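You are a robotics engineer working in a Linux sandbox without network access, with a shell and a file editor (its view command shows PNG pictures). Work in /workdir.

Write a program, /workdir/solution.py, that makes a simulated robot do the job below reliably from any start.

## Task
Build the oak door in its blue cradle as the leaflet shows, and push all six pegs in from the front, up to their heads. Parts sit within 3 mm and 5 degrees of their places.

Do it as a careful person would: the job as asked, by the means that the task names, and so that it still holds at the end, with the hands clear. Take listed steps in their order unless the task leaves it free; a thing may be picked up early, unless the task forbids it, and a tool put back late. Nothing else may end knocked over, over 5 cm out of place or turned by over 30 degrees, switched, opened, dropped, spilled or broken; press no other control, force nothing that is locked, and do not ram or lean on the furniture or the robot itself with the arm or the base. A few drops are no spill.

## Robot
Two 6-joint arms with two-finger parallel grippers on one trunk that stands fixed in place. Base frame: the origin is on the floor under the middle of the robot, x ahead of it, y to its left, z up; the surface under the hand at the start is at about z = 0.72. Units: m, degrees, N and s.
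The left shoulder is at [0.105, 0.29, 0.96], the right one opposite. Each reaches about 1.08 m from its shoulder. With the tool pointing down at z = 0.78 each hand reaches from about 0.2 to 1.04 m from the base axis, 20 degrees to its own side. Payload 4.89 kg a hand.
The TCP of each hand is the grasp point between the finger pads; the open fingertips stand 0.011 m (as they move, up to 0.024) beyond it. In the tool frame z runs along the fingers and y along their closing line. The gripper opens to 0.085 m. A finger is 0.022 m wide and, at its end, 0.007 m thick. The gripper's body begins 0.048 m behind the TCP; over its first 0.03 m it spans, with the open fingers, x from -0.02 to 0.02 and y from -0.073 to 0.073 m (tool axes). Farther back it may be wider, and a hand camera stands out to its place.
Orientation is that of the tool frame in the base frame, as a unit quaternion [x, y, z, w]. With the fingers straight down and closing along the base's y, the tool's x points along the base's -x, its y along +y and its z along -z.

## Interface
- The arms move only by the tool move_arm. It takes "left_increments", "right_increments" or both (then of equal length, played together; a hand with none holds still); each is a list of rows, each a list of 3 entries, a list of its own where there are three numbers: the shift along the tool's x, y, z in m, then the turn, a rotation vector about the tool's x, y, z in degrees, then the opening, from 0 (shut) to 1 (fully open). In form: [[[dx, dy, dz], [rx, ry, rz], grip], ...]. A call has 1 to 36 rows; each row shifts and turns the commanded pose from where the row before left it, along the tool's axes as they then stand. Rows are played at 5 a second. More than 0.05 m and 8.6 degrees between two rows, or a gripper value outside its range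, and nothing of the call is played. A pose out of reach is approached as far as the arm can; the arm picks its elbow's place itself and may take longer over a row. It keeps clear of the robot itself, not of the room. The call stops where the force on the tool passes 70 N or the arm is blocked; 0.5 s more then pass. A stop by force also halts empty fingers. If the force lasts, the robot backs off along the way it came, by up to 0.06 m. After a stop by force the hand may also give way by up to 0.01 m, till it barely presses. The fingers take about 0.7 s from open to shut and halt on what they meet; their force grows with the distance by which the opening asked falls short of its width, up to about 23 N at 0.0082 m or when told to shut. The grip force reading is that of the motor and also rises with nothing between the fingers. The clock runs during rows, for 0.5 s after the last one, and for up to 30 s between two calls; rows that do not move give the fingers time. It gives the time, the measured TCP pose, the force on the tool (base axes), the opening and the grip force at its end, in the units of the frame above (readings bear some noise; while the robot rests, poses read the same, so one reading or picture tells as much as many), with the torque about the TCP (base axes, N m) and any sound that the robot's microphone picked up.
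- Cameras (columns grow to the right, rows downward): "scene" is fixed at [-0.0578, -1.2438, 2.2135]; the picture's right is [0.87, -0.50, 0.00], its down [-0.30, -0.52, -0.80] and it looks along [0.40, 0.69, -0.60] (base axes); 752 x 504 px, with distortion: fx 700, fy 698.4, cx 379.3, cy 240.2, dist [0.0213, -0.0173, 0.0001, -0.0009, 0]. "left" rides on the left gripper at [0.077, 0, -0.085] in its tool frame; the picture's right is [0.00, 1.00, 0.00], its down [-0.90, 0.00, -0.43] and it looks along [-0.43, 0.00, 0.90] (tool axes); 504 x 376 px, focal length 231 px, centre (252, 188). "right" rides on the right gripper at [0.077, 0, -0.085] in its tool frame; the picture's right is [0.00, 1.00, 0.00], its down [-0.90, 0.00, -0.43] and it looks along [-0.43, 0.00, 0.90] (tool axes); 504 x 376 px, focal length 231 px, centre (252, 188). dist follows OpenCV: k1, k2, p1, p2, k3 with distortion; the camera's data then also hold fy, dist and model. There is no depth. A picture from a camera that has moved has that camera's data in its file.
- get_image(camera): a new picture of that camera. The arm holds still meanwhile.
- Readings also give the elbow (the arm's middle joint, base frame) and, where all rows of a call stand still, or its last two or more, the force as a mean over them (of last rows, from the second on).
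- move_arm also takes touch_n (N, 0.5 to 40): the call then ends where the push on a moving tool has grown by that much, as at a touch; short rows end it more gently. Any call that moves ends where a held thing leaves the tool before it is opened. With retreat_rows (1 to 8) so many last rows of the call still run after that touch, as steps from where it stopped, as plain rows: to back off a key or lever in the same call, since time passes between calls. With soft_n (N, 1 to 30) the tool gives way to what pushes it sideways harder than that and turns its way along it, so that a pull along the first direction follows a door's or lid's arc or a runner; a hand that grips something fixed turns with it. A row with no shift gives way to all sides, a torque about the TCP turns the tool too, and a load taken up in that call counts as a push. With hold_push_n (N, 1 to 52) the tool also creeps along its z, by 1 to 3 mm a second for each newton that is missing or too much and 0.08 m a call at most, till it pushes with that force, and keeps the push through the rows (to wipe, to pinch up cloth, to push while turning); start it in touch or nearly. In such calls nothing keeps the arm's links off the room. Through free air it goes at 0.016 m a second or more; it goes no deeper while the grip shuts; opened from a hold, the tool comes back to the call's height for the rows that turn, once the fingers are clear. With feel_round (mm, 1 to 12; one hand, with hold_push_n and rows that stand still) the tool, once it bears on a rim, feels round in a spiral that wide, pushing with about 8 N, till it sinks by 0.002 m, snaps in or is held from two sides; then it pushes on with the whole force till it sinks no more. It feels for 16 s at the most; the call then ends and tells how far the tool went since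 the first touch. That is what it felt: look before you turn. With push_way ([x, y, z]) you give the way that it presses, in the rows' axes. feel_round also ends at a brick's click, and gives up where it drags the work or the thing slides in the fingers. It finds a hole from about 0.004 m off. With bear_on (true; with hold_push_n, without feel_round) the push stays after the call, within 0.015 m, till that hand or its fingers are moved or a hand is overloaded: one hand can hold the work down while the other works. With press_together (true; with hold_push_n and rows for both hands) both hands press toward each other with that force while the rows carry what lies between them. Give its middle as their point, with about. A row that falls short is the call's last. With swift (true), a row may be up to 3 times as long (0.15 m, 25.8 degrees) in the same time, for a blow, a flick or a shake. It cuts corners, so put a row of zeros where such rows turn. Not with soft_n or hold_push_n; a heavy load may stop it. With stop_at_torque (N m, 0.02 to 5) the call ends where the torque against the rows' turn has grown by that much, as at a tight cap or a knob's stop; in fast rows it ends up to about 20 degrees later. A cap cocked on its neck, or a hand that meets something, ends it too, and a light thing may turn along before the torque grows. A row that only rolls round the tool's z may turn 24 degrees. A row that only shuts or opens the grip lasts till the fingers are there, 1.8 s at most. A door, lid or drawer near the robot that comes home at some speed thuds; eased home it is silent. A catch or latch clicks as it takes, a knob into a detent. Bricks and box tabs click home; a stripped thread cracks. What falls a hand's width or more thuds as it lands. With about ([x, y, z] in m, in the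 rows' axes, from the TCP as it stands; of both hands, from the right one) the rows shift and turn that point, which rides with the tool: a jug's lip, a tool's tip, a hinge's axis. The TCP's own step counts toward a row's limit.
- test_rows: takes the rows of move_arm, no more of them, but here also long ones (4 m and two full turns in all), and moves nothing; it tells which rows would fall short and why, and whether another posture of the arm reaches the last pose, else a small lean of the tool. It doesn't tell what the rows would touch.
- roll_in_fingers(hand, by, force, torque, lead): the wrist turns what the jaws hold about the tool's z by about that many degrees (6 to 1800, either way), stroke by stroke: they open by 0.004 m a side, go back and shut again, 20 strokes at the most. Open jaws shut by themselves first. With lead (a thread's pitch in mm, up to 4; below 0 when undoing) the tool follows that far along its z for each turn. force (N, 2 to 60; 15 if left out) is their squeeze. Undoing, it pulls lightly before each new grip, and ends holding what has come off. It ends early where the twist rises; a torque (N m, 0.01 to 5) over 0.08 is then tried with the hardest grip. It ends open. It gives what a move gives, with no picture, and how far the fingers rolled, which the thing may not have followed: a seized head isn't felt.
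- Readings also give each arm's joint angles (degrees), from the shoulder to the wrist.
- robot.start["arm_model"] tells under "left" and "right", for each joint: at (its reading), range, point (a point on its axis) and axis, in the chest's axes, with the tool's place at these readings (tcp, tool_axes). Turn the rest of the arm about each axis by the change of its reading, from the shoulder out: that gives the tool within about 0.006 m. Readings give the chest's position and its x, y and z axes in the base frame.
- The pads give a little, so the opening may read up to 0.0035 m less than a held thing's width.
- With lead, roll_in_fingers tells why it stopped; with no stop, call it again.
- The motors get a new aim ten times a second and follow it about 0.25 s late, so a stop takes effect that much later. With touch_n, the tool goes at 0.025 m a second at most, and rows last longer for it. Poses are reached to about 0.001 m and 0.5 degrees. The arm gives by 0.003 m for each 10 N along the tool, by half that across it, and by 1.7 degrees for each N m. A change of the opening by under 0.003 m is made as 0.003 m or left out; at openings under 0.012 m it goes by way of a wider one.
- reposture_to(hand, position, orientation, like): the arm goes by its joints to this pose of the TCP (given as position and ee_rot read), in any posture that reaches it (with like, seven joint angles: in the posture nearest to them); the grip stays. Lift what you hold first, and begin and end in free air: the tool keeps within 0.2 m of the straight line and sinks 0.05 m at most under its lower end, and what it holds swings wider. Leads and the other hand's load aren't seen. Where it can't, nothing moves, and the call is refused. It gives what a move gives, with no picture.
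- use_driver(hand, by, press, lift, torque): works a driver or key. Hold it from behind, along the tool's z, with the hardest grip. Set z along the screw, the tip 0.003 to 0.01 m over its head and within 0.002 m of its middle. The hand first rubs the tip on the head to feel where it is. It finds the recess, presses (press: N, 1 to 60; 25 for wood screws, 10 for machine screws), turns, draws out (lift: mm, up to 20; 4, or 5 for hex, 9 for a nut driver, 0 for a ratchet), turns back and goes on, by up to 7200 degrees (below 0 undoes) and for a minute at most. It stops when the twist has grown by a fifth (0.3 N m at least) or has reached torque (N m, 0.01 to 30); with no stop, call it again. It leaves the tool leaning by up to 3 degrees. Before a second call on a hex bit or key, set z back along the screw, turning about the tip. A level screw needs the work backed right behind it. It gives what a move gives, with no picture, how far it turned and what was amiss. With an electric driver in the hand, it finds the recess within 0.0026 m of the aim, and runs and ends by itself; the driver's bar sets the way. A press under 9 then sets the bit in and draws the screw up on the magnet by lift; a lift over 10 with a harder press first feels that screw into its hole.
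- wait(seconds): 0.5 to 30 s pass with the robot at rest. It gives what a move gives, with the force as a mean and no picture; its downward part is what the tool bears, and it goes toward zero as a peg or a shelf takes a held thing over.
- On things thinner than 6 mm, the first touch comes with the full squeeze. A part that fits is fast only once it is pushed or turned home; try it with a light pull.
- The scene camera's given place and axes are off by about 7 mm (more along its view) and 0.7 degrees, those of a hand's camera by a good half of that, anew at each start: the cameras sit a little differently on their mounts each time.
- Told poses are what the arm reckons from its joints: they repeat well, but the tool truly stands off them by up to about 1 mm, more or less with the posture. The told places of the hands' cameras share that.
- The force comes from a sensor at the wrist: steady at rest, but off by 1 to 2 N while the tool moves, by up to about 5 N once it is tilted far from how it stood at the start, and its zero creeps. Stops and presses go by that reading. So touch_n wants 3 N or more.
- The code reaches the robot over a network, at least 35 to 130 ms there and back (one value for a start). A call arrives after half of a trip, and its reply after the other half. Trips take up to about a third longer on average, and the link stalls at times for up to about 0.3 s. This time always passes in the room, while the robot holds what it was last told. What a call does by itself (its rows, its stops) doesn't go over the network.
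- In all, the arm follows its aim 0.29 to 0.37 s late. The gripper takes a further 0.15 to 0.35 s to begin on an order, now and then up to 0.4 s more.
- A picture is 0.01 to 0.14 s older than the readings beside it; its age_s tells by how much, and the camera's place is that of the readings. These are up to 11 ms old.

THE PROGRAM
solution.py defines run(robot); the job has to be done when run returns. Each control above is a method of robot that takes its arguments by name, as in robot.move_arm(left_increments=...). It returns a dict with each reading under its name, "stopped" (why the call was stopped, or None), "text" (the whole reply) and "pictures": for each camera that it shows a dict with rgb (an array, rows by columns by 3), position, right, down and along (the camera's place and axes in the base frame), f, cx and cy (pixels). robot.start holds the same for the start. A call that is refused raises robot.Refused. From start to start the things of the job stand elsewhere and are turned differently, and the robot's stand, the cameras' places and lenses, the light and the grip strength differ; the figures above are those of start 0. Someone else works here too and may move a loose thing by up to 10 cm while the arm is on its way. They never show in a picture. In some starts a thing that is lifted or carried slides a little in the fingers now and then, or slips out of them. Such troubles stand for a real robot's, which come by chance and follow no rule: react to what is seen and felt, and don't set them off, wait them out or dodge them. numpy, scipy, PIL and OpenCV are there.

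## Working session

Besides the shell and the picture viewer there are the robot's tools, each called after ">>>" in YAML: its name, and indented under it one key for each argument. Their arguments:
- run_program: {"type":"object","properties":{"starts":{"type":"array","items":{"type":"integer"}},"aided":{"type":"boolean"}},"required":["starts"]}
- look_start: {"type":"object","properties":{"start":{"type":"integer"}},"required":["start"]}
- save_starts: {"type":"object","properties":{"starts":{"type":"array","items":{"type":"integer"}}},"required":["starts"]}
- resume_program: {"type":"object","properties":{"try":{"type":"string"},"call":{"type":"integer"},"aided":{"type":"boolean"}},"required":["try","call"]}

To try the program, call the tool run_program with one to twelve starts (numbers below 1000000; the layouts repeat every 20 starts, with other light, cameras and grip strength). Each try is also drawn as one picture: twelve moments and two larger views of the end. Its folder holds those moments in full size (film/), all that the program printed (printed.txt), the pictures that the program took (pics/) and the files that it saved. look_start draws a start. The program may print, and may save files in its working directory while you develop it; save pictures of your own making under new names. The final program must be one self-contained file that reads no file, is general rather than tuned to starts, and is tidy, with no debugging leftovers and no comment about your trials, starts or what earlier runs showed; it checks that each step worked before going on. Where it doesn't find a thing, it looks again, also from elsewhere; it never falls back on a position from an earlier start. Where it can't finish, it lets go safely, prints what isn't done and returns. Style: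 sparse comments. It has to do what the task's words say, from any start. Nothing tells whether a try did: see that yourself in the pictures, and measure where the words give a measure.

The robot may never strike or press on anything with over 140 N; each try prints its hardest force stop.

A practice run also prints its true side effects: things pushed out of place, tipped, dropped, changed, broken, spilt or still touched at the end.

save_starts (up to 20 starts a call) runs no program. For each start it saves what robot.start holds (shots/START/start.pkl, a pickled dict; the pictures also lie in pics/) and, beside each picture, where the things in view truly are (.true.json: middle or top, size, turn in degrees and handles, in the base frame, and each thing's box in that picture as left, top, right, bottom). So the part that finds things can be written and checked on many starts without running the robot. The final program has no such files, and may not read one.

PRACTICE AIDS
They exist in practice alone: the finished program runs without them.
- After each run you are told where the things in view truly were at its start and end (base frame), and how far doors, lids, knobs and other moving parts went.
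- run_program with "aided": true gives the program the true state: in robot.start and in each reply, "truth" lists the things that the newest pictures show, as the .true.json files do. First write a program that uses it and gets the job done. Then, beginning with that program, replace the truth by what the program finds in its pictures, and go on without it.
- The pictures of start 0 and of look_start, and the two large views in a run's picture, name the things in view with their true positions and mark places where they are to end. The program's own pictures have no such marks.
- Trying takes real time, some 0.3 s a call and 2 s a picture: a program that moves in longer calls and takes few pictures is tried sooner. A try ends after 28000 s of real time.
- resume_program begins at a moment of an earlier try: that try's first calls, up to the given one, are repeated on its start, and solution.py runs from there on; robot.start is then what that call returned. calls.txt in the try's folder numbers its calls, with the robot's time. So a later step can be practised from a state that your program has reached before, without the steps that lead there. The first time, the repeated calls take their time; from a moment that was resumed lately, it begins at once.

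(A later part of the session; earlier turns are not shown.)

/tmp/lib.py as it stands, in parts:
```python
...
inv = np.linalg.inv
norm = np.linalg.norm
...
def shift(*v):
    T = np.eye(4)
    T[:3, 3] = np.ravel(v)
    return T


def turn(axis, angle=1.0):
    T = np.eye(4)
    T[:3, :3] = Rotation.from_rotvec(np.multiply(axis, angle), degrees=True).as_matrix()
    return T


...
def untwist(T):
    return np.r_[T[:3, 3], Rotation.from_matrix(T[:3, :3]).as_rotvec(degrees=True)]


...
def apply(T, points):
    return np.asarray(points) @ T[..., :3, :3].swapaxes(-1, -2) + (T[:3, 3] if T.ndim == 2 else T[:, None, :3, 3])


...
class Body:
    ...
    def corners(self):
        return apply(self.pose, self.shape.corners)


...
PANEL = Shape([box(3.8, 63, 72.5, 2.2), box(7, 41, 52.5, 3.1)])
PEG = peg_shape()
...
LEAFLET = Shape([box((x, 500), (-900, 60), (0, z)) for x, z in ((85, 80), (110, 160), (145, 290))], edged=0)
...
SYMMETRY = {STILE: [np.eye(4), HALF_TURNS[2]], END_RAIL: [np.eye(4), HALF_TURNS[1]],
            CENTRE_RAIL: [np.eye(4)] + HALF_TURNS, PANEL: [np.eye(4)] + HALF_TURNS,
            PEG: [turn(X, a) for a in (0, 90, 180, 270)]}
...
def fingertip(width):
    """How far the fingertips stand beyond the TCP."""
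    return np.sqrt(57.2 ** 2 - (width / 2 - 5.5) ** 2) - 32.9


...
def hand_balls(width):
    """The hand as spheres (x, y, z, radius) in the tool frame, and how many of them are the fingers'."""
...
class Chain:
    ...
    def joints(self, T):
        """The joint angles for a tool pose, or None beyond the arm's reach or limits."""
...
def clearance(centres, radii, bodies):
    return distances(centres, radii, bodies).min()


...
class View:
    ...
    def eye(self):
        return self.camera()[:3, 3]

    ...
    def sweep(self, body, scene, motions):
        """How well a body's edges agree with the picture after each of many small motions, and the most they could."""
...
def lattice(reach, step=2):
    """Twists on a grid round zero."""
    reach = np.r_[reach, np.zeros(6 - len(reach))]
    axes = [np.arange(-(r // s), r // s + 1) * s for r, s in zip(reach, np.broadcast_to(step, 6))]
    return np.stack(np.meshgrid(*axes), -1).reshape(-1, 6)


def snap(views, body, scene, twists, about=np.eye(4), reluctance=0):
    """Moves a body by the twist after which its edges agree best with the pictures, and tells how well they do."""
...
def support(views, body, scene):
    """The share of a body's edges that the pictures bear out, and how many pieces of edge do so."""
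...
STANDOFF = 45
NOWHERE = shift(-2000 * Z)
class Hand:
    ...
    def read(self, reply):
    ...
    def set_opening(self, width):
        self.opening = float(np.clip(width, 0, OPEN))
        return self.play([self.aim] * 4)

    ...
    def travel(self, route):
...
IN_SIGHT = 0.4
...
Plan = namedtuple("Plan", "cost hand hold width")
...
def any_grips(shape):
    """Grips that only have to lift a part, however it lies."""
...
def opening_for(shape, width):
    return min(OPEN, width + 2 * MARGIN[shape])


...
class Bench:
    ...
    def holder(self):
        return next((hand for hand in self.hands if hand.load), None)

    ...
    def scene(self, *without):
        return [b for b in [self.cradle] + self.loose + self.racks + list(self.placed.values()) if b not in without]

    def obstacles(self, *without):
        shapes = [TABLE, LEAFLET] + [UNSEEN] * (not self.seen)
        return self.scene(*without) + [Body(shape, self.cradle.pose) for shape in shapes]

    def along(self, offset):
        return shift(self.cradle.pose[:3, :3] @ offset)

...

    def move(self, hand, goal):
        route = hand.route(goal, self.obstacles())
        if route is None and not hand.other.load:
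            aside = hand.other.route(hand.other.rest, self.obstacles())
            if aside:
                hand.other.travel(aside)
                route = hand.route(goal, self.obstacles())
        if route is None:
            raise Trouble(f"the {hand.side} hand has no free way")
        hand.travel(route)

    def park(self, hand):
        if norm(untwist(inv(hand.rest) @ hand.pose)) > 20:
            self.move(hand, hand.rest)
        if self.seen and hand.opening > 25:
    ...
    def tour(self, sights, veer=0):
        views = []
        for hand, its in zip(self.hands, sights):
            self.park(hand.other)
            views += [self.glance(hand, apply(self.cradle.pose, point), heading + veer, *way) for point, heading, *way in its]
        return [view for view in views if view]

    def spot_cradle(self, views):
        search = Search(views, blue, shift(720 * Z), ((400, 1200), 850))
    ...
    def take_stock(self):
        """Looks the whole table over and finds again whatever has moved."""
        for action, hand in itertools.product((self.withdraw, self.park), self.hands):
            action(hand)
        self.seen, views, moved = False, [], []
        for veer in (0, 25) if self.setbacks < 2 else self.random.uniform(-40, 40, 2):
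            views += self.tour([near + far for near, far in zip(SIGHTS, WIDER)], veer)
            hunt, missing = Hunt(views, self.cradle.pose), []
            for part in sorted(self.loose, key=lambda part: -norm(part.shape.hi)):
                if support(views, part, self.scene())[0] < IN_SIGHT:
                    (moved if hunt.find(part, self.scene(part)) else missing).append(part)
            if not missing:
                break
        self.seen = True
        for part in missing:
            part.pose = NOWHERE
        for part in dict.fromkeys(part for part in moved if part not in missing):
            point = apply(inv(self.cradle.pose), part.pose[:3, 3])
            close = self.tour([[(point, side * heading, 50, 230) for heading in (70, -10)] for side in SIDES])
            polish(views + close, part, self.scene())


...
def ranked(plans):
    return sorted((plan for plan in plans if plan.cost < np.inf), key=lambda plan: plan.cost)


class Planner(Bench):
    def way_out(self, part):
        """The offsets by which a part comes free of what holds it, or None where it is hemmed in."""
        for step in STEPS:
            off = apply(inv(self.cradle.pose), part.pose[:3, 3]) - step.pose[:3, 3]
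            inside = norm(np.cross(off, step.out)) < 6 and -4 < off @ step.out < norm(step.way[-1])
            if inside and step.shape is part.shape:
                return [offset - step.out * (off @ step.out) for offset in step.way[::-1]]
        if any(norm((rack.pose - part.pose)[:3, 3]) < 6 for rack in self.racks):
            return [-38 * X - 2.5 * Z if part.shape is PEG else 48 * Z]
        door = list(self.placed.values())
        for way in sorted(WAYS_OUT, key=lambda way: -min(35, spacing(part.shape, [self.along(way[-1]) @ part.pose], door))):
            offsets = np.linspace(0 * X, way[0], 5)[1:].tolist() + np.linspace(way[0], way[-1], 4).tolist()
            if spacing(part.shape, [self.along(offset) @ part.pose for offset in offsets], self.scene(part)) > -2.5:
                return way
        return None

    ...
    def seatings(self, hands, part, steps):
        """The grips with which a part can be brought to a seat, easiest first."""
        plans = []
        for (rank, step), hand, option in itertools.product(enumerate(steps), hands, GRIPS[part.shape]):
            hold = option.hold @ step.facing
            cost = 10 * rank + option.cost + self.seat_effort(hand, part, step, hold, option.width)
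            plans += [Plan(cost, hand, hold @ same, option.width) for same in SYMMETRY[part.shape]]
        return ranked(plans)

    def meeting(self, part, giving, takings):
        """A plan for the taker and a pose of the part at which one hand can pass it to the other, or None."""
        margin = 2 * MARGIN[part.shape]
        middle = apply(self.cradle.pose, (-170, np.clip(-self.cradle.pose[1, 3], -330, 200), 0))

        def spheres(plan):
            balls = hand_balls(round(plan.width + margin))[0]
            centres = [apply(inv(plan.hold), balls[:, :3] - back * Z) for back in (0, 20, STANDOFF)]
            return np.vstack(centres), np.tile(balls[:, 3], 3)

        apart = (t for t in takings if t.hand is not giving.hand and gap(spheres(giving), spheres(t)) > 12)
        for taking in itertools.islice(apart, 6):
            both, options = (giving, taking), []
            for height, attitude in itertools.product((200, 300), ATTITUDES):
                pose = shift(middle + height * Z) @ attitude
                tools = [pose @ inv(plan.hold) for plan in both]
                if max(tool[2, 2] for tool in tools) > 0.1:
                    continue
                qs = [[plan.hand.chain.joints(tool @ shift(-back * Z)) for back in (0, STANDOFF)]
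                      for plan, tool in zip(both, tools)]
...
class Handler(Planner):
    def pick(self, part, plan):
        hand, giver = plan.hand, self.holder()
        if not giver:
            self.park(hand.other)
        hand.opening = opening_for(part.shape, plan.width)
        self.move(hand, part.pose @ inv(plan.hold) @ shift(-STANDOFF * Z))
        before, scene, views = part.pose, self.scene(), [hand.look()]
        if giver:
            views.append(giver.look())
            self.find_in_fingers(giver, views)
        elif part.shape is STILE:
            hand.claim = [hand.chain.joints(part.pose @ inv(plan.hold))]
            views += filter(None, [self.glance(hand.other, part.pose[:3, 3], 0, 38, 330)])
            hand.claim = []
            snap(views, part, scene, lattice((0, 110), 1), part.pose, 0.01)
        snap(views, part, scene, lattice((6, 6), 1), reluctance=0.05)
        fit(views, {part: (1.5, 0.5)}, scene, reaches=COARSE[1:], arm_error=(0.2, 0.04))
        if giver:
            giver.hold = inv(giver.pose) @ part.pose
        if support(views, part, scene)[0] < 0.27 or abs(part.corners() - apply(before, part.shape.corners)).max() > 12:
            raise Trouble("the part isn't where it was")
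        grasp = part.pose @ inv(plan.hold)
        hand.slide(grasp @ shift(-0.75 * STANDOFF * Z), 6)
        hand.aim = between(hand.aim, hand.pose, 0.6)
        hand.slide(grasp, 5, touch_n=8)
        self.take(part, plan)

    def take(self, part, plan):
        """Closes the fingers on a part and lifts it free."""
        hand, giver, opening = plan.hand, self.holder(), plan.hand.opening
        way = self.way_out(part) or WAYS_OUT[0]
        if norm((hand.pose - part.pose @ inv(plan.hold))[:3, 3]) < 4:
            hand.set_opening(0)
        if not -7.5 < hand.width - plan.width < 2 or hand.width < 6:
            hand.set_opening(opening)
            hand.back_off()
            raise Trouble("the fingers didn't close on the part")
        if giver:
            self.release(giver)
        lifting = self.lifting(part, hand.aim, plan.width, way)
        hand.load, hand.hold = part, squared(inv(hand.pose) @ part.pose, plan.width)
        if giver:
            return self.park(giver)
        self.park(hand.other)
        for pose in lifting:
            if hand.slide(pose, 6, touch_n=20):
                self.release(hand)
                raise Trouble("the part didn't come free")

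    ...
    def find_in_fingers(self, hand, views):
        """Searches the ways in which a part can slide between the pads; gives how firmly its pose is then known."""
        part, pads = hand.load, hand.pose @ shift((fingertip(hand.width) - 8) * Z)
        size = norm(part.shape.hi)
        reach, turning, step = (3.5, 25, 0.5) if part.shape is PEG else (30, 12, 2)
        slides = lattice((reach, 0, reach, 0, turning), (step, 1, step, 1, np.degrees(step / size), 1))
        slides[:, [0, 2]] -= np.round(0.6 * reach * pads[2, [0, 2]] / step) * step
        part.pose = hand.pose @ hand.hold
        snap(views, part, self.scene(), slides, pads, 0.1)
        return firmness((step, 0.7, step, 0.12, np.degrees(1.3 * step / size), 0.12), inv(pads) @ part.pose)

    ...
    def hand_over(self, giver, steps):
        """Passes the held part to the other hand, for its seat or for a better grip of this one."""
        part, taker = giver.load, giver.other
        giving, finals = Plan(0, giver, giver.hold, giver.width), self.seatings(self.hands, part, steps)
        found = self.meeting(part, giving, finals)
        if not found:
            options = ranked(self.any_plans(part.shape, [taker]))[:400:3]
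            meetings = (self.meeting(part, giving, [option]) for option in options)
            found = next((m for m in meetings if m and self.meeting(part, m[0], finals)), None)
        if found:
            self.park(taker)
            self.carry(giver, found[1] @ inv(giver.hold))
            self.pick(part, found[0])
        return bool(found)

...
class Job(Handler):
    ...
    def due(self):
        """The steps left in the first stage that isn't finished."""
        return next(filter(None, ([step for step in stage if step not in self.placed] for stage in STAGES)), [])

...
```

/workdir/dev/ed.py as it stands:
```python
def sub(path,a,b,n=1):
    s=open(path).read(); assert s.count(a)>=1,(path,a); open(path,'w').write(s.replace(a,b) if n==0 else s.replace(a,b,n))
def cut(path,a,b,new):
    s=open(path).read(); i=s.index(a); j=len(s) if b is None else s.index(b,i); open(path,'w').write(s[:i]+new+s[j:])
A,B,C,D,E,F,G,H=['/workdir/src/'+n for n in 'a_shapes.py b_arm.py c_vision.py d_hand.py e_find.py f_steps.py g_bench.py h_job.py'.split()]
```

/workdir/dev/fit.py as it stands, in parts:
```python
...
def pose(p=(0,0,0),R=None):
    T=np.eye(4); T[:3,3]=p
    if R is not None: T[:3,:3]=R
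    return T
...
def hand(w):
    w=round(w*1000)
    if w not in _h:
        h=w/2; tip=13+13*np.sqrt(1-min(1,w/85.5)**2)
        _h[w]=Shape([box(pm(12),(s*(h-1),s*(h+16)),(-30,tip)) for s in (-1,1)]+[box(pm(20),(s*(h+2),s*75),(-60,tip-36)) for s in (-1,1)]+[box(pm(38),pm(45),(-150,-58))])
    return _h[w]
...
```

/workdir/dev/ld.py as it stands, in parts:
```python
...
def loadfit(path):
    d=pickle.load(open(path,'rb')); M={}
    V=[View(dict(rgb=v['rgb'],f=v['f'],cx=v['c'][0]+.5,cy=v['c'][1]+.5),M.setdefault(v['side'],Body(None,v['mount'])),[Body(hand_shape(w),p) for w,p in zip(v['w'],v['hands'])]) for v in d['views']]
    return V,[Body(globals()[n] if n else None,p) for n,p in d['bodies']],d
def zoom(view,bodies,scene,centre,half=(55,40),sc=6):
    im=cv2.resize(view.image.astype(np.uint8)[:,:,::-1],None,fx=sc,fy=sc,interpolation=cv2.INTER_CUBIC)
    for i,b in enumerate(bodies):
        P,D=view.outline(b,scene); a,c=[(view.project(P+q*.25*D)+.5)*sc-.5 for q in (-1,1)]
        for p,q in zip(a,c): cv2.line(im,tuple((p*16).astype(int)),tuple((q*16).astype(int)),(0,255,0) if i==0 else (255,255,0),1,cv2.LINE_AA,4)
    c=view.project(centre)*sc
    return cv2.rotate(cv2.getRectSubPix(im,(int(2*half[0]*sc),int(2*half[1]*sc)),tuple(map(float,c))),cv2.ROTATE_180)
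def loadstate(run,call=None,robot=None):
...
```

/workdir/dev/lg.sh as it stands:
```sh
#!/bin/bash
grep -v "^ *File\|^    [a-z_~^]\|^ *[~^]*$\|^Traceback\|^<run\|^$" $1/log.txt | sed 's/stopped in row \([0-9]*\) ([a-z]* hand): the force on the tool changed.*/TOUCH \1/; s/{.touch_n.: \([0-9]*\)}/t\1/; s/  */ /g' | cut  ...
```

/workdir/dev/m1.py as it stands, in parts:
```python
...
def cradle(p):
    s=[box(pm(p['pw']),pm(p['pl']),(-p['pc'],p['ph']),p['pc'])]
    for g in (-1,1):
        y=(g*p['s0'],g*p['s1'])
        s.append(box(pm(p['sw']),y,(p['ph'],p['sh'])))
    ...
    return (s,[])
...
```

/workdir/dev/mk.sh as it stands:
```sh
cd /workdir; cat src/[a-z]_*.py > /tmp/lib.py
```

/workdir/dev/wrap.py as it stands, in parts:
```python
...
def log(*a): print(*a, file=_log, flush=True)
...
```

```bash
cd /workdir && for r in 60 64; do sh dev/lg.sh runs/026_start$r | grep -A9 "== pick panel.* w13" | grep -v "^--" | cut -c1-150 | grep "pick\|fit\|t8\|n4 \|TROUBLE" | head -16; done; echo; sh dev/lg.sh runs/026_start66 | grep -B32 "#356 lost" | cut -c1-130 | tail -24
```

```text
== pick panel right cost 7.5 w13 z [ 0.55 0.71 -0.44] cam [-0.05 -0.5 -0.86] real 682s
 #348 t874 r n12 at [-132. -48.4 172.9] err [-0.3 -0.3 -0.1] 0.3° F [0. 0.5 0.1] w26.8 
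 #349 t876 r n7 at [ -72. -178. 113.8] err [-0.3 0.1 0.8] 0.4° F [-0.2 0.7 0.4] w26.8 
 fit028 panel [ -38.2 -79.4 85.6 0.3 -176.5 0.1] moved [-0.5 -0.5 0.3 0. -0. -0.1] sup [[0.68, 94.45]]
 #351 t878 r n4 at [ -65.9 -170.7 107.3] err [-0.1 -0. -1. ] 0.2° F [-0.8 0.5 0.2] w26.8 
 #352 t880 r n9 at [ -47.4 -145.9 93.8] err [0. 0.8 0.5] 0.3° F [-0.6 0.2 0.3] w26.8 t8 
 #353 t882 r n4 at [ -50. -145.5 94.3] err [-2.6 1.2 1. ] 1.4° F [-6.1 0.2 2.5] w16.0 
 #354 t885 r n4 at [ -50. -145.5 94.2] err [-2.6 1.2 0.9] 1.3° F [-0.6 -0.2 0.1] w26.8 
 #355 t887 r n7 at [ -71.6 -178.6 113.3] err [0.4 0.1 0. ] 0.3° F [0. 0.8 0.4] w26.8 
!! TROUBLE the fingers didn't close on the part
== pick panel right cost 6.8 w13 z [ 0.37 0.74 -0.56] cam [-0.9 0.44 -0. ] real 415s
 fit022 panel [ 19.5 -318.3 33.9 66.9 71. -66.4] moved [ 0.1 -0.3 -0.4 0.1 -0.4 -0.3] sup [[0.75, 129.67]]
 #206 t492 r n4 at [ -22.7 -420.9 62.6] err [ 0.5 0.6 -0. ] 0.2° F [-0.1 0. 1.5] w26.9 
 #207 t494 r n9 at [ -10.4 -396.5 43.5] err [0.5 0.1 0.1] 0.2° F [0.6 0. 1.5] w26.9 t8 
 #208 t496 r n4 at [ -10.3 -396.8 45.1] err [ 0.6 -0.2 1.7] 0.9° F [-0.4 -0.3 3.9] w16.8 
 #209 t498 r n4 at [ -11.3 -396.1 43.3] err [-0.4 0.5 -0.1] 0.2° F [ 0.4 -0.1 0.8] w27.7 
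!! TROUBLE the fingers didn't close on the part
== pick panel right cost 7.4 w13 z [ 0.37 0.74 -0.57] cam [-0.9 0.44 -0. ] real 452s
 fit023 panel [ 19.4 -316.1 34. 67.2 70.8 -66.9] moved [-0.1 0.2 0.1 0.5 -0. -0.1] sup [[0.77, 134.23]]
 #242 t555 r n9 at [ -11.8 -394.6 43.9] err [-0.3 -0.4 0.3] 0.4° F [ 0.2 -0.3 1.3] w27.7 t8 
 #243 t557 r n4 at [ -11.3 -394.9 45.6] err [ 0.2 -0.7 2. ] 1.1° F [-0.3 -0.4 3.9] w16.8 
 #244 t559 r n4 at [ -11.5 -394.9 43.8] err [ 0. -0.7 0.2] 0.3° F [0. 0. 1.] w26.9 
!! TROUBLE the fingers didn't close on the part
== pick panel right cost 9.2 w13 z [ 0.41 0.81 -0.42] cam [-0.89 0.45 0. ] real 484s
 fit024 panel [ 20.1 -314.6 33.9 67.3 70.8 -67. ] moved [-0.4 -0.5 -0.1 0.2 0. -0. ] sup [[0.76, 134.22]]
 #271 t608 r n9 at [ -11.7 -394.6 40.6] err [ 0.1 -0.7 -0.3] 0.2° F [-0.1 -0.3 1.8] w26.9 t8 

 #336 t849 r n6 at [-153.1 -335.4 349.9] err [ 0.3 -0.2 -0.4] 0.2° F [ 0.7 -1.5 1.2] w20.0 
 #338 t851 r n8 at [-181.6 -322.2 327.6] err [-0.1 0.1 0.1] 0.2° F [ 0.2 -0.5 0.7] w20.0 
 #340 t854 r n7 at [-228.8 -181.6 366.1] err [1.1 0.3 0.4] 0.1° F [ 0.1 -1.1 0.9] w20.0 
 #342 t857 r n11 at [-142. -458.4 358.1] err [-0.6 -0.1 -1.2] 0.3° F [0.1 0.3 0.3] w20.0 
 HUNT stile False tour 8 [ -840. -199. -2720.] up [0. 0. 1.] sup 0.00 agree -10.00
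== free_up real 833s
== tip_up real 833s
 #344 t890 r n12 at [-460.6 -639.7 390.8] err [-0.2 -0.3 0.6] 0.2° F [0.7 0.4 0. ] w20.0 
 #345 t892 l n4 at [-460.7 241. 389.9] err [-0. -0.1 0. ] 0.1° F [ 0.2 -0.7 0. ] w0.0 
 #346 t896 l n16 at [-186. 78.2 68.5] err [ 0.6 -1.3 1.4] 0.2° F [0.5 0.5 0.8] w80.5 
 #347 t898 l n8 at [-187.3 80.1 35.4] err [-0.7 0.6 0. ] 0.2° F [0.4 0.2 0.6] w80.5 
 #348 t900 l n11 at [-186.7 79.6 26. ] err [-0.1 0.1 8.4] 0.1° F [0.7 0. 1.6] w80.5 t4 TOUCH 8
 #349 t902 l n3 at [-186.9 79.6 26.2] err [-0.3 0.1 -0.5] 0.4° F [ 0.1 -0.4 1. ] w80.5 
 #350 t905 l n22 at [-154.4 79.3 25.9] err [-26.5 -0.2 -0.8] 0.4° F [-2.2 0.2 0.8] w80.8 t6 TOUCH 14
 #351 t912 l n30 at [-117.7 79.9 109.9] err [-0.4 0.4 1. ] 0.2° F [-0.1 0.8 0.3] w80.5 
 #352 t915 l n4 at [-117.9 79.6 109.2] err [-0.6 0.1 0.3] 0.4° F [-2.2 1.6 1. ] w14.7 
 #353 t916 l n5 at [-128. 90.5 117.1] err [-0.1 0.4 0.2] 0.3° F [ 0.4 0.7 -0.6] w14.5 t20 
 #354 t919 l n9 at [-127.6 90.5 157.6] err [0.3 0.4 0.7] 0.3° F [ 0.2 0.5 -0.7] w14.5 t20 
 tip_up -> True
 free_up -> True
== place right panel left z [-0. -0. -1.] cam [ 0. -1. 0.]
 #355 t923 l n11 at [-127.4 -39.2 308. ] err [ 0.4 -0.1 0.5] 0.1° F [ 0.1 0.9 -0.7] w14.5 
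!! TROUBLE the part slipped out of the fingers
 #356 lost at [-115. -46. 310.] stopped in row 5 (left hand): the held thing left the tool; the commanded pose is now the measured
```

```bash
cd /workdir && sh dev/lg.sh runs/026_start63 | grep -A400 "DROP right panel" | grep -v "^ #.*° F [^]]*\] w[0-9.]* *$" | cut -c1-140 | grep -v "free_up\|t4 *$\|t6 *$" | head -64
```

```text
 DROP right panel from [-146. -305. 182.]
== pick panel left giver cost 4.3 w14 z [-0.31 -0.64 -0.7 ] cam [-0.85 -0.15 0.51] real 378s
 slid [-6. -6. -1.2] views 2
 fit023 panel [-175.3 -256.1 195.5 -92.5 -113.8 93.7] moved [-0.3 0.1 0.5 -0. 0. 0.1] sup [[0.31, 46.9], [0.28, 28.64]]
 #216 t517 l n9 at [-143.8 -220.3 222.9] err [1.7 1.4 1.6] 0.4° F [5.3 2.1 6. ] w27.5 t8 
!! TROUBLE the fingers didn't close on the part
== hand_over real 387s
== pick panel left giver cost 4.3 w14 z [-0.31 -0.65 -0.7 ] cam [-0.85 -0.14 0.51] real 392s
 slid [-6. -2. -1.2] views 2
 fit024 panel [-170.9 -250.8 194.9 -92.6 -113.3 93.8] moved [ 0.2 -0. 0.1 0. 0.1 0. ] sup [[0.32, 54.87], [0.3, 34.24]]
 #226 t539 l n9 at [-138.9 -212.9 222.8] err [1.9 3.6 2.2] 0.1° F [ 2. -1.3 3. ] w27.5 t8 TOUCH 9
!! TROUBLE the fingers didn't close on the part
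== hand_over real 401s
== pick panel left giver cost 4.3 w14 z [-0.32 -0.65 -0.69] cam [-0.84 -0.14 0.52] real 407s
 slid [-10. 4. -0.] views 2
 fit025 panel [-165.7 -256.9 188.7 -92.8 -114.5 92.5] moved [ 0.2 0.5 -0.2 0. 0.3 -0.1] sup [[0.38, 54.77], [0.32, 34.79]]
 #236 t561 l n9 at [-136.2 -222.9 215.8] err [-0.1 -0.2 0.6] 0.2° F [ 1.6 -2. 2.8] w27.5 t8 
 hand_over -> True
== place right panel left z [-0. -0.41 -0.91] cam [ 0. 0.91 -0.41]
 slid [-6. -2. 1.2] views 2
 fit026 panel [-33. -82.1 311.4 1.4 -0.1 -0. ] moved [-0.1 0.2 0.4 0.2 0. 0. ] sup [[0.41, 53.39], [0.19, 28.0]]
 slid [-2. 2. 0.] views 2
 fit027 panel [-31.7 -82. 306.6 1.3 0.1 -0.2] moved [ 0.1 -0.8 0.7 1.2 0. -0. ] sup [[0.42, 53.43], [0.18, 27.32]]
 #255 t604 l n61 at [ -0.3 -64.1 341.2] err [ -0.2 -1. 137.5] 0.3° F [-0.9 -1.4 1.5] w14.3 t6 TOUCH 7
 #256 t607 l n58 at [ 0.2 -65.2 322.6] err [ 0.5 -1.1 119.2] 0.2° F [-0.3 -2.4 2.2] w14.3 t10 TOUCH 12
 #257 t609 l n50 at [ -0. -65.8 317.7] err [ -0.2 -0.6 114.3] 0.5° F [-1.3 -4.7 3.2] w14.3 t13 TOUCH 7
 #258 t610 l n48 at [ 0.4 -65.5 317. ] err [ 0.4 0.3 113.6] 0.5° F [-0.6 -5.2 2.8] w14.3 t13 TOUCH 6
 #259 t628 l n3 at [ -1.8 -68.7 315. ] err [-2.2 -3.2 -2. ] 0.7° F [ 0.7 -1.2 7. ] w14.3 {'hold_push_n': 10, 'feel_round': 3, 'push_way': [0
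 #260 t630 l n47 at [ -1.6 -68.3 314.9] err [ 0.2 0.4 111.5] 1.0° F [ 0.7 -2.9 2.9] w14.3 t12 TOUCH 5
 INSERT right panel MISS goal [ -0. -78.2 159.5] part [ -1.1 -83.8 268.2]
 #261 t632 l n10 at [ -0.6 -64.2 349.6] err [-0.6 -1.1 -0.8] 0.8° F [ 0. -0.7 -0.9] w14.3 t20 
 #262 t634 l n5 at [-14.3 -63.7 350.7] err [-0.3 -0.6 -0.7] 0.8° F [-0.1 -1.4 -0.5] w14.3 t20 
 #263 t636 l n6 at [-32.2 -63.7 353. ] err [-0.2 -0.6 -0.4] 0.7° F [-0.2 -1.3 -0.4] w14.3 t20 
 slid [ 2. -4. -2.4] views 2
 fit028 panel [-32.9 -76.7 309.1 -2.3 0.8 -0. ] moved [-0.1 -0.4 -0. -0.3 0. -0. ] sup [[0.41, 51.37], [0.17, 25.09]]
 slid [ 2. -4. -2.4] views 2
 fit029 panel [-32.5 -76.7 309.6 -2.2 0.3 -0.1] moved [-0. -0.4 0. 0.2 0. -0. ] sup [[0.42, 51.66], [0.15, 22.34]]
 slid [-4. -2. -0.] views 2
 fit030 panel [-31.9 -81.9 310.7 0.5 -0.2 -0. ] moved [-0.1 -1. 1.1 0.4 0. -0. ] sup [[0.37, 41.35], [0.19, 28.66]]
 #281 t660 l n61 at [ -0.1 -66.5 321.1] err [ -0.5 0.1 127.3] 0.2° F [-0.7 -1.1 0. ] w14.3 t6 TOUCH 11
 #282 t662 l n54 at [ -0.4 -66.7 320.4] err [ -0.3 -0.2 126.8] 0.4° F [-0.1 -1. 2.6] w14.3 t10 TOUCH 5
 #283 t664 l n53 at [ -0.1 -66.4 319.2] err [ 0.3 0.3 125.6] 0.1° F [ 0.4 -0.4 2.8] w14.3 t13 TOUCH 7
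 #284 t666 l n53 at [ -0.1 -66.3 318.7] err [ 0. 0.1 125.1] 0.1° F [-0.6 -0.8 2.4] w14.3 t13 TOUCH 6
 #285 t683 l n3 at [ -1.4 -68.3 316.9] err [-1.3 -2. -1.8] 0.4° F [0.3 1.5 6.2] w14.3 {'hold_push_n': 10, 'feel_round': 3, 'push_way': [0.38
 #286 t685 l n52 at [ -1.3 -68.3 315.5] err [ 0.1 -0. 121.9] 0.4° F [ 0.2 -0.7 1.9] w14.3 t12 TOUCH 6
 INSERT right panel MISS goal [ -0.3 -78.1 159.5] part [ -1.1 -80.4 278.5]
 #287 t687 l n8 at [ -1.2 -67.5 340.2] err [-1. -1.4 -0.4] 0.7° F [-0.5 -0.7 -0.3] w14.3 t20 
 #288 t689 l n5 at [-14.8 -67.4 341.7] err [-0.6 -1.3 0.1] 0.7° F [ 0.2 -1. 0.2] w14.3 t20 
 #289 t691 l n6 at [-33. -67.9 343.2] err [-0.8 -1.8 -0.4] 0.7° F [-0.6 -1.1 0.1] w14.3 t20 
 slid [-4. -4. 1.2] views 2
 fit031 panel [-33. -82.3 310.3 1.4 0.4 0.5] moved [ 0.1 -0.9 -0.9 -0.1 0. 0. ] sup [[0.39, 41.89], [0.16, 23.82]]
== hand_over real 520s
== pick panel right giver cost 0.4 w14 z [ 0.43 0.75 -0.5 ] cam [-0.25 -0.43 -0.87] real 528s
 slid [12. 6. 1.2] views 2
 fit032 panel [-168.8 -247.3 184.5 -27.7 7.4 -29.8] moved [ 0.2 -0.2 -0.5 -0.1 -0.1 0.1] sup [[0.18, 18.69], [0.37, 47.09]]
!! TROUBLE the part isn't where it was
== set_down real 533s
 #304 t735 l n9 at [-114.9 -50.6 107.3] err [ 0.7 0.6 30.7] 0.2° F [ 1.2 5.1 -0.2] w14.3 t5 TOUCH 4
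 #305 t736 l n10 at [-115. -51.1 107.1] err [-0.1 -0.5 14.8] 0.3° F [ 1.4 4.3 -0.1] w14.3 t4 TOUCH 4
== take_stock real 564s
 HUNT stile True tour 4 [-189. 33. 22.] up [-0. 0. -1.] sup 0.64 agree 0.71
 HUNT panel True tour 4 [-101. -51. 11.] up [-1. -0.01 0.06] sup 0.66 agree 1.11
== rake real 682s
 rake -> False
```

```bash
cd /workdir && export OMP_NUM_THREADS=1 OPENBLAS_NUM_THREADS=1 && cat > /tmp/s1.py <<'EOF'
exec(open('/workdir/dev/ld.py').read())
import re
from collections import defaultdict
S=defaultdict(list)
for run in sorted(glob.glob('/workdir/runs/02[456]_*')):
    L=open(run+'/log.txt').read().split('\n')
    for a,b in zip(L,L[1:]):
        if a.startswith('  slid') and b.startswith('  fit'):
            n,name=b.split()[:2]
            if name=='peg': continue
            V,B,d=loadfit(f'{run}/{n}.pkl'); part=B[0]
            sc,most=map(sum,zip(*(v.sweep(part,B,np.eye(4)[None]) for v in V)))
            S[name].append((round(float(sc[0]/(most+40)),2),run[-2:]+n[3:]))
for k,v in S.items():
    v.sort(); print(k,len(v),'median',v[len(v)//2][0],v[:14])
EOF
python3 /tmp/s1.py
```

```text
stile 75 median 0.74 [(0.36, '53002'), (0.45, '42034'), (0.52, '66035'), (0.53, '42035'), (0.53, '65034'), (0.55, '47032'), (0.56, '44033'), (0.56, '62030'), (0.57, '41027'), (0.57, '63040'), (0.58, '50031'), (0.58, '64030'), (0.58, '66034'), (0.59, '61031')]
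end 85 median 0.61 [(0.48, '53013'), (0.48, '66016'), (0.49, '53012'), (0.49, '55010'), (0.51, '43010'), (0.51, '43011'), (0.54, '41010'), (0.54, '65008'), (0.55, '41011'), (0.55, '73011'), (0.55, '73012'), (0.56, '43012'), (0.56, '46012'), (0.57, '44012')]
centre 35 median 0.61 [(0.57, '43016'), (0.57, '61012'), (0.57, '63015'), (0.57, '66011'), (0.58, '42021'), (0.6, '47014'), (0.6, '50012'), (0.6, '53016'), (0.6, '53017'), (0.6, '63016'), (0.6, '65011'), (0.6, '66012'), (0.61, '40015'), (0.61, '41015')]
panel 83 median 0.53 [(0.24, '63031'), (0.25, '63030'), (0.27, '63028'), (0.27, '63029'), (0.28, '63023'), (0.29, '63027'), (0.31, '63026'), (0.31, '63032'), (0.33, '63024'), (0.35, '63025'), (0.39, '41023'), (0.39, '43025'), (0.39, '66028'), (0.43, '42029')]
```

```bash
cd /workdir && export OMP_NUM_THREADS=1 OPENBLAS_NUM_THREADS=1 && cat > /tmp/e5.py <<'EOF'
exec(open('/workdir/dev/ed.py').read())
sub(H,'''        snap(views, part, self.scene(), slides, pads, 0.1)
''','''        others = self.scene(part)
        if snap(views, part, others, slides, pads, 0.1) < 0.45 and part.shape is not PEG:
            swung = [Body(part.shape, pads @ turn(Y, angle) @ inv(pads) @ part.pose) for angle in range(-60, 61, 20)]
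            scores = [[snap(views, body, others, slides, pads, 0.03) for _ in range(2)][1] for body in swung]
            if max(scores) > snap(views, part, others, lattice([0])) + 0.05:
                part.pose = swung[np.argmax(scores)].pose
''')
sub(H,'''        if not -7.5 < hand.width - plan.width < 2 or hand.width < 6:
''','''        slant = np.sqrt(1.001 - abs(plan.hold[1, :3]).max() ** 2)
        if not -7.5 < hand.width - plan.width < 2 + 14 * slant or hand.width < 6:
''')
sub(G,'''                if support(views, part, self.scene())[0] < IN_SIGHT:
''','''                if support(views, part, self.scene())[0] < (0.25 if self.racked(part) else IN_SIGHT):
''')
sub(G,'''        for part in missing:
            part.pose = NOWHERE
''','')
sub(G,'''    def along(self''','''    def racked(self, part):
        return any(norm((rack.pose - part.pose)[:3, 3]) < 6 for rack in self.racks)

    def along(self''')
sub(H,'''        if any(norm((rack.pose - part.pose)[:3, 3]) < 6 for rack in self.racks):''','''        if self.racked(part):''')
EOF
python3 /tmp/e5.py && sh dev/mk.sh && cat > /tmp/s2.py <<'EOF'
exec(open('/workdir/dev/ld.py').read())
class Hd: pass
for run,n,hi in [('026_start63',23,1),('026_start63',25,1),('026_start63',26,0),('026_start63',30,0),('026_start63',32,1),('024_start41',23,0),('024_start43',25,0),('025_start53',2,0),('026_start66',28,0),('025_start42',34,0)]:
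    V,B,d=loadfit(f'/workdir/runs/{run}/fit{n:03d}.pkl'); part=B[0]; job=Job.__new__(Job); job.cradle=B[1]; job.loose=[part]+B[2:]; job.racks=[]; job.placed={}
    h=Hd(); h.pose=V[hi].hand.pose; h.width=d['views'][hi]['w'][0]; h.load=part; h.hold=inv(h.pose)@part.pose; b=part.pose
    pads=h.pose@shift((fingertip(h.width)-8)*Z); t=time.time(); job.find_in_fingers(h,V)
    print(run,n,h.width,untwist(inv(pads)@part.pose@inv(b)@pads).round(1),'%.2f %.1fs'%(snap(V,part,B,lattice([0])),time.time()-t))
EOF
python3 /tmp/s2.py; sh dev/lg.sh runs/026_start63 | grep -B7 -A1 "TROUBLE the left hand was" | cut -c1-170; sh dev/lg.sh runs/026_start65 | grep -B12 -A4 -m1 "== set_down" | cut -c1-150
```

```text
026_start63 23 15 [  1.4   0.    3.3   0.  -51.9   0. ] 0.31 3.1s
026_start63 25 14 [-10.   -0.   10.   -0.   -1.2   0. ] 0.38 3.3s
026_start63 26 14 [-27.3  -0.    9.2   0.   24.5  -0. ] 0.59 3.2s
026_start63 30 14 [-14.    0.   20.   -0.   50.5   0. ] 0.62 3.1s
026_start63 32 14 [  2.5   0.    9.6  -0.  -48.1  -0. ] 0.41 3.0s
024_start41 23 14 [-0. -0.  0.  0. -0. -0.] 0.39 1.3s
024_start43 25 14 [ 0.  0.  0. -0.  0. -0.] 0.39 1.3s
025_start53 2 63 [ 0.  0.  0.  0. -0.  0.] 0.36 3.4s
026_start66 28 28 [ 0.  0.  2. -0.  0. -0.] 0.40 3.2s
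025_start42 34 22 [ 0.  0.  0. -0. -0. -0.] 0.45 0.4s
 #364 t919 l n10 at [-290.9 -214.5 37. ] err [0.1 0.7 8.7] 0.4° F [ 1.4 3.9 -1.8] w22.1 t4 TOUCH 7
 #365 t921 l n4 at [-291. -214.5 37. ] err [-0.1 0. 0. ] 0.0° F [ 0.7 4.4 -0.8] w39.4 
 #366 t923 l n7 at [-291.1 -246.4 68.7] err [-0.4 -0. -0.1] 0.0° F [ 0.8 4.2 -1.6] w39.4 
== free_up real 743s
== rake real 743s
 #367 t928 l n4 at [-292. -247.3 72.4] err [-1.3 -0.9 3.6] 0.5° F [-1.7 3.2 9.3] w0.0 
 #368 t930 l n7 at [-240.3 -235.7 109.5] err [-59.9 -20.5 -57.8] 16.0° F [ 0. 2.6 -1.7] w0.0 stopped in row 4 (left hand): the held thing left the tool; the commanded pos
!! TROUBLE the left hand was stopped: stopped in row 4 (left hand): the held thing left the tool; the commanded pose is now the measured one
== take_stock real 747s
== pick panel right cost 5.2 w13 z [ 0.91 -0.05 -0.42] cam [-0.06 -1. -0. ] real 814s
 #277 t692 l n7 at [-60.3 79. 396.4] err [ 0.1 0. -0. ] 0.1° F [-0.4 0.4 -0.6] w28.4 
 #278 t695 l n15 at [-361.3 39.7 389.8] err [-0.1 0.6 -0.3] 0.3° F [ 0.3 0.4 -0.7] w28.4 
 #279 t697 l n4 at [-361.2 39.7 389.8] err [ 0.1 0.1 -0.1] 0.1° F [ 0.2 0.5 -0.3] w19.6 
 #280 t701 r n15 at [-259.2 -367.3 79. ] err [ 0.3 -0. 0. ] 0.2° F [-4.8 2.1 -3.7] w26.8 
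 fit024 panel [-137.2 -319.7 52.8 -2.4 -90.1 -2.7] moved [-0.2 -0.5 -0.2 0. 0.1 -0.1] sup [[0.54, 82.88]]
 #282 t703 r n4 at [-250.4 -368.6 74.5] err [ 0.1 -0.1 0.5] 0.1° F [-4.4 1.1 -3.7] w26.8 
 #283 t705 r n9 at [-220.3 -369.9 60.5] err [-0.4 0.2 0.7] 0.1° F [-4.6 0.8 -3.4] w26.8 t8 
 #284 t707 r n4 at [-220.5 -369.9 62.5] err [-0.6 0.2 2.7] 0.6° F [-4.5 2. 0.4] w11.2 
 #285 t712 r n20 at [-219.9 -370.4 163.1] err [ 0. -0.3 -0. ] 0.1° F [-4.1 1.4 -5. ] w7.6 t20 
== hand_over real 827s
 hand_over -> False
== set_down real 881s
 #286 t747 r n18 at [-115.5 -131.7 200. ] err [-0.5 0.1 -0.3] 0.3° F [ 0. -0.7 -1. ] w7.6 
 DROP right panel from [-115. -77. 118.]
 #287 t749 r n3 at [-115.3 -131.7 200.1] err [-0.3 0.1 -0.2] 0.2° F [ 0. -0.8 -0.1] w16.0 
 #288 t750 r n5 at [-115.3 -131.7 200. ] err [-0.3 0.1 -0.3] 0.2° F [ 0.4 -0.9 -0.1] w16.0 
```

```bash
cd /workdir && export OMP_NUM_THREADS=1 OPENBLAS_NUM_THREADS=1 && cat > /tmp/e6.py <<'EOF'
exec(open('/workdir/dev/ed.py').read())
sub(H,'''        hand.opening = opening_for(part.shape, plan.width)
        self.move(hand, part.pose @ inv(plan.hold) @ shift(-STANDOFF * Z))
''','''        self.move(hand, part.pose @ inv(plan.hold) @ shift(-STANDOFF * Z), opening_for(part.shape, plan.width))
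''')
sub(H,'''        self.park(hand.other)
        hand.set_opening(min(opening, hand.opening))
        hand.opening = opening
        self.move(hand, above)
''','''        self.park(hand.other)
        self.park(hand)
        self.move(hand, above, opening)
''')
sub(G,'''    def move(self, hand, goal):
''','''    def move(self, hand, goal, opening=None):
        """The fingers may widen on the way, but they narrow only on arrival."""
        hand.opening = max(hand.opening, opening or 0)
''')
sub(G,'''        hand.travel(route)

    def park''','''        hand.travel(route)
        if opening is not None and opening < hand.opening:
            hand.set_opening(opening)

    def park''')
EOF
python3 /tmp/e6.py && sh dev/mk.sh && cat > /tmp/s3.py <<'EOF'
exec(open('/workdir/dev/ld.py').read())
job=loadstate('026_start65',285); h=job.holder(); part=h.load; h.width=7.6; steps=job.due()
print(h.side,untwist(inv(h.hold)).round(0),inv(h.hold)[:3,2])
finals=job.seatings(job.hands,part,steps); print(len(finals),sum(p.hand is h for p in finals))
giving=Plan(0,h,h.hold,7.6)
for i,p in enumerate(finals):
    t=time.time(); m=job.meeting(part,giving,[p])
    if time.time()-t>.05: print(i,p.hand.side[0],round(p.cost,1),inv(p.hold)[:3,3].round(0),inv(p.hold)[:3,2],m is not None,'%.1f'%(time.time()-t))
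EOF
python3 /tmp/s3.py | head -30
```

```text
right [   0.  -55.   82. -127.  127.    0.] [-0.  0. -1.]
140 0
1 l 0.0 [ -0.   0. -41.] [-0. -0.  1.] False 0.6
2 l 0.0 [ -0.  -0. -41.] [ 0. -0.  1.] False 0.5
5 l 0.0 [  0.   0. -41.] [ 0. -0.  1.] False 0.6
6 l 0.0 [ -0.   0. -41.] [0. 0. 1.] False 0.6
9 l 0.3 [ -0.   0. -53.] [-0. -0.  1.] False 0.6
10 l 0.3 [ -0.  -0. -53.] [ 0. -0.  1.] False 0.6
13 l 0.3 [  0.   0. -53.] [ 0. -0.  1.] False 0.6
14 l 0.3 [ -0.   0. -53.] [0. 0. 1.] False 0.6
17 l 0.6 [ -0.  -3. -41.] [-0.    0.21  0.98] True 0.3
18 l 0.6 [ -0.   3. -41.] [ 0.   -0.21  0.98] False 0.6
21 l 0.6 [  0.   3. -41.] [ 0.   -0.21  0.98] False 0.5
22 l 0.6 [ -0.  -3. -41.] [0.   0.21 0.98] True 0.3
25 l 0.9 [ -0.  -3. -53.] [-0.    0.21  0.98] True 0.3
26 l 0.9 [ -0.   3. -53.] [ 0.   -0.21  0.98] False 0.5
29 l 0.9 [  0.  -3. -53.] [0.   0.21 0.98] True 0.3
30 l 0.9 [ -0.   3. -53.] [ 0.   -0.21  0.98] True 0.3
33 l 0.9 [ -0.   3. -53.] [-0.   -0.21  0.98] True 0.3
34 l 0.9 [ -0.  -3. -53.] [0.   0.21 0.98] True 0.3
37 l 0.9 [  0.   3. -53.] [ 0.   -0.21  0.98] False 0.6
38 l 0.9 [ -0.  -3. -53.] [0.   0.21 0.98] True 0.3
41 l 1.5 [ -0.   0. -79.] [-0. -0.  1.] False 0.6
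42 l 1.5 [ -0.  -0. -79.] [ 0. -0.  1.] False 0.5
45 l 1.5 [  0.   0. -79.] [ 0. -0.  1.] False 0.6
46 l 1.5 [ -0.   0. -79.] [0. 0. 1.] False 0.6
49 l 2.0 [  0.   5. -52.] [ 0.   -0.41  0.91] True 0.4
50 l 2.0 [ -0.  -5. -52.] [0.   0.41 0.91] True 0.3
53 l 2.0 [ -0.   5. -52.] [-0.   -0.41  0.91] True 0.4
54 l 2.0 [ -0.  -5. -52.] [0.   0.41 0.91] True 0.3
```

```bash
cd /workdir && export OMP_NUM_THREADS=1 OPENBLAS_NUM_THREADS=1 && cat > /tmp/e7.py <<'EOF'
exec(open('/workdir/dev/ed.py').read())
sub(H,'''for same in SYMMETRY[part.shape]]
        return ranked(plans)
''','''for same in SYMMETRY[part.shape]]
        return ranked({(p.hand, tuple(p.hold.round(2).flat)): p for p in ranked(plans)[::-1]}.values())
''')
sub(H,'''    def meeting(self, part, giving, takings):''','''    def meeting(self, part, giving, takings, tries=6):''')
sub(H,'''itertools.islice(apart, 6)''','''itertools.islice(apart, tries)''')
sub(H,'''        found = self.meeting(part, giving, finals)
''','''        found = self.meeting(part, giving, finals, 40)
''')
EOF
python3 /tmp/e7.py && sh dev/mk.sh && ls runs/026_start73/*.pkl | grep tour | tr '\n' ' ' | sed 's/runs.026_start73.//g'; grep "HUNT" runs/026_start73/log.txt | cut -c1-110 | head -12; cat > /tmp/s4.py <<'EOF'
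exec(open('/workdir/dev/ld.py').read())
V,B,d=loadfit('/workdir/runs/026_start73/tour6.pkl'); job=loadstate('026_start73'); part=next(p for p in job.loose if p.shape is PANEL)
print(untwist(inv(job.cradle.pose)@part.pose),(inv(job.cradle.pose)@part.pose)[:3,:3], apply(inv(job.cradle.pose),part.corners()).round(0).tolist())
S=[support([v],part,job.scene()) for v in V]; print(np.round(S,2).tolist())
ims=[zoom(v,[part],job.scene(),part.pose[:3,3],(100,75),2) for v,s in zip(V,S) if s[1]>8][:6]
cv2.imwrite('/tmp/z.png',np.vstack([np.hstack((ims+[ims[0]*0]*6)[i:i+3]) for i in (0,3)]))
print(job.way_out(part))
out=[]
for g in any_grips(PANEL):
    T=part.pose@inv(g.hold)
    if T[2,2]>0.05: continue
    b=hand_balls(round(opening_for(PANEL,g.width)))[0]; poses=[T,T@shift(-45*Z),shift(48*Z)@T]
    obs=[o for o in job.obstacles(part) if o.shape is not LEAFLET]
    d=min(clearance(apply(P,b[:,:3]),b[:,3],obs) for P in poses); l=min(clearance(apply(P,b[:,:3]),b[:,3],[Body(LEAFLET,job.cradle.pose)]) for P in poses)
    out.append((round(d,1),round(l,1),g.width,T[:3,2].round(2).tolist(),[h.chain.joints(T) is not None for h in job.hands]))
[print('   ',*o) for o in sorted((o for o in out if any(o[4])),key=lambda o:-min(o[:2]))[:5]]
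EOF
python3 /tmp/s4.py
```

```text
tour1.pkl tour10.pkl tour11.pkl tour12.pkl tour13.pkl tour14.pkl tour15.pkl tour16.pkl tour2.pkl tour3.pkl tour4.pkl tour5.pkl tour6.pkl tour7.pkl tour8.pkl tour9.pkl   HUNT centre True tour 2 [-52. 177.  87.] up [-0.43 -0.01  0.9 ] sup 0.69 agree 0.71
  HUNT panel True tour 4 [-119. -315.   48.] up [-0.77  0.    0.63] sup 0.61 agree 0.48
  HUNT panel False tour 6 [ -890.  -151. -2720.] up [0. 0. 1.] sup 0.00 agree -10.00
  HUNT panel False tour 7 [ -890.  -151. -2720.] up [0. 0. 1.] sup 0.00 agree -10.00
  HUNT panel False tour 8 [ -890.  -151. -2720.] up [0. 0. 1.] sup 0.00 agree -10.00
  HUNT panel False tour 9 [ -890.  -151. -2720.] up [0. 0. 1.] sup 0.00 agree -10.00
  HUNT panel True tour 10 [  81. -216.   79.] up [ 0.59 -0.11  0.8 ] sup 0.42 agree 0.70
[  74.9  -224.23   86.03  -43.87   -4.75 -117.76] [[-0.39  0.78  0.49]
 [-0.74 -0.58  0.34]
 [ 0.55 -0.23  0.8 ]] [[-7.0, -207.0, 38.0], [64.0, -158.0, 155.0], [92.0, -280.0, 10.0], [162.0, -231.0, 126.0], [-12.0, -217.0, 46.0], [58.0, -168.0, 163.0], [86.0, -291.0, 17.0], [157.0, -241.0, 134.0]]
[[0.41, 4.88], [0.31, 0.59], [0.45, 9.5], [0.52, 21.72], [0.53, 11.75], [0.36, 9.21], [0.59, 54.67], [0.61, 55.49], [0.58, 33.04], [0.57, 31.94], [0.66, 68.24]]
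[array([40.,  0.,  8.]), array([40.,  0., 48.])]
    0.4 20.3 7.6 [0.21, -0.65, -0.73] [True, False]
    -1.4 11.3 14 [0.21, -0.65, -0.73] [True, False]
    -10.1 47.9 13 [0.98, 0.15, -0.15] [True, True]
    -10.4 58.3 13 [0.87, -0.22, -0.44] [True, True]
    -10.4 58.3 13 [0.87, -0.22, -0.44] [True, False]
```

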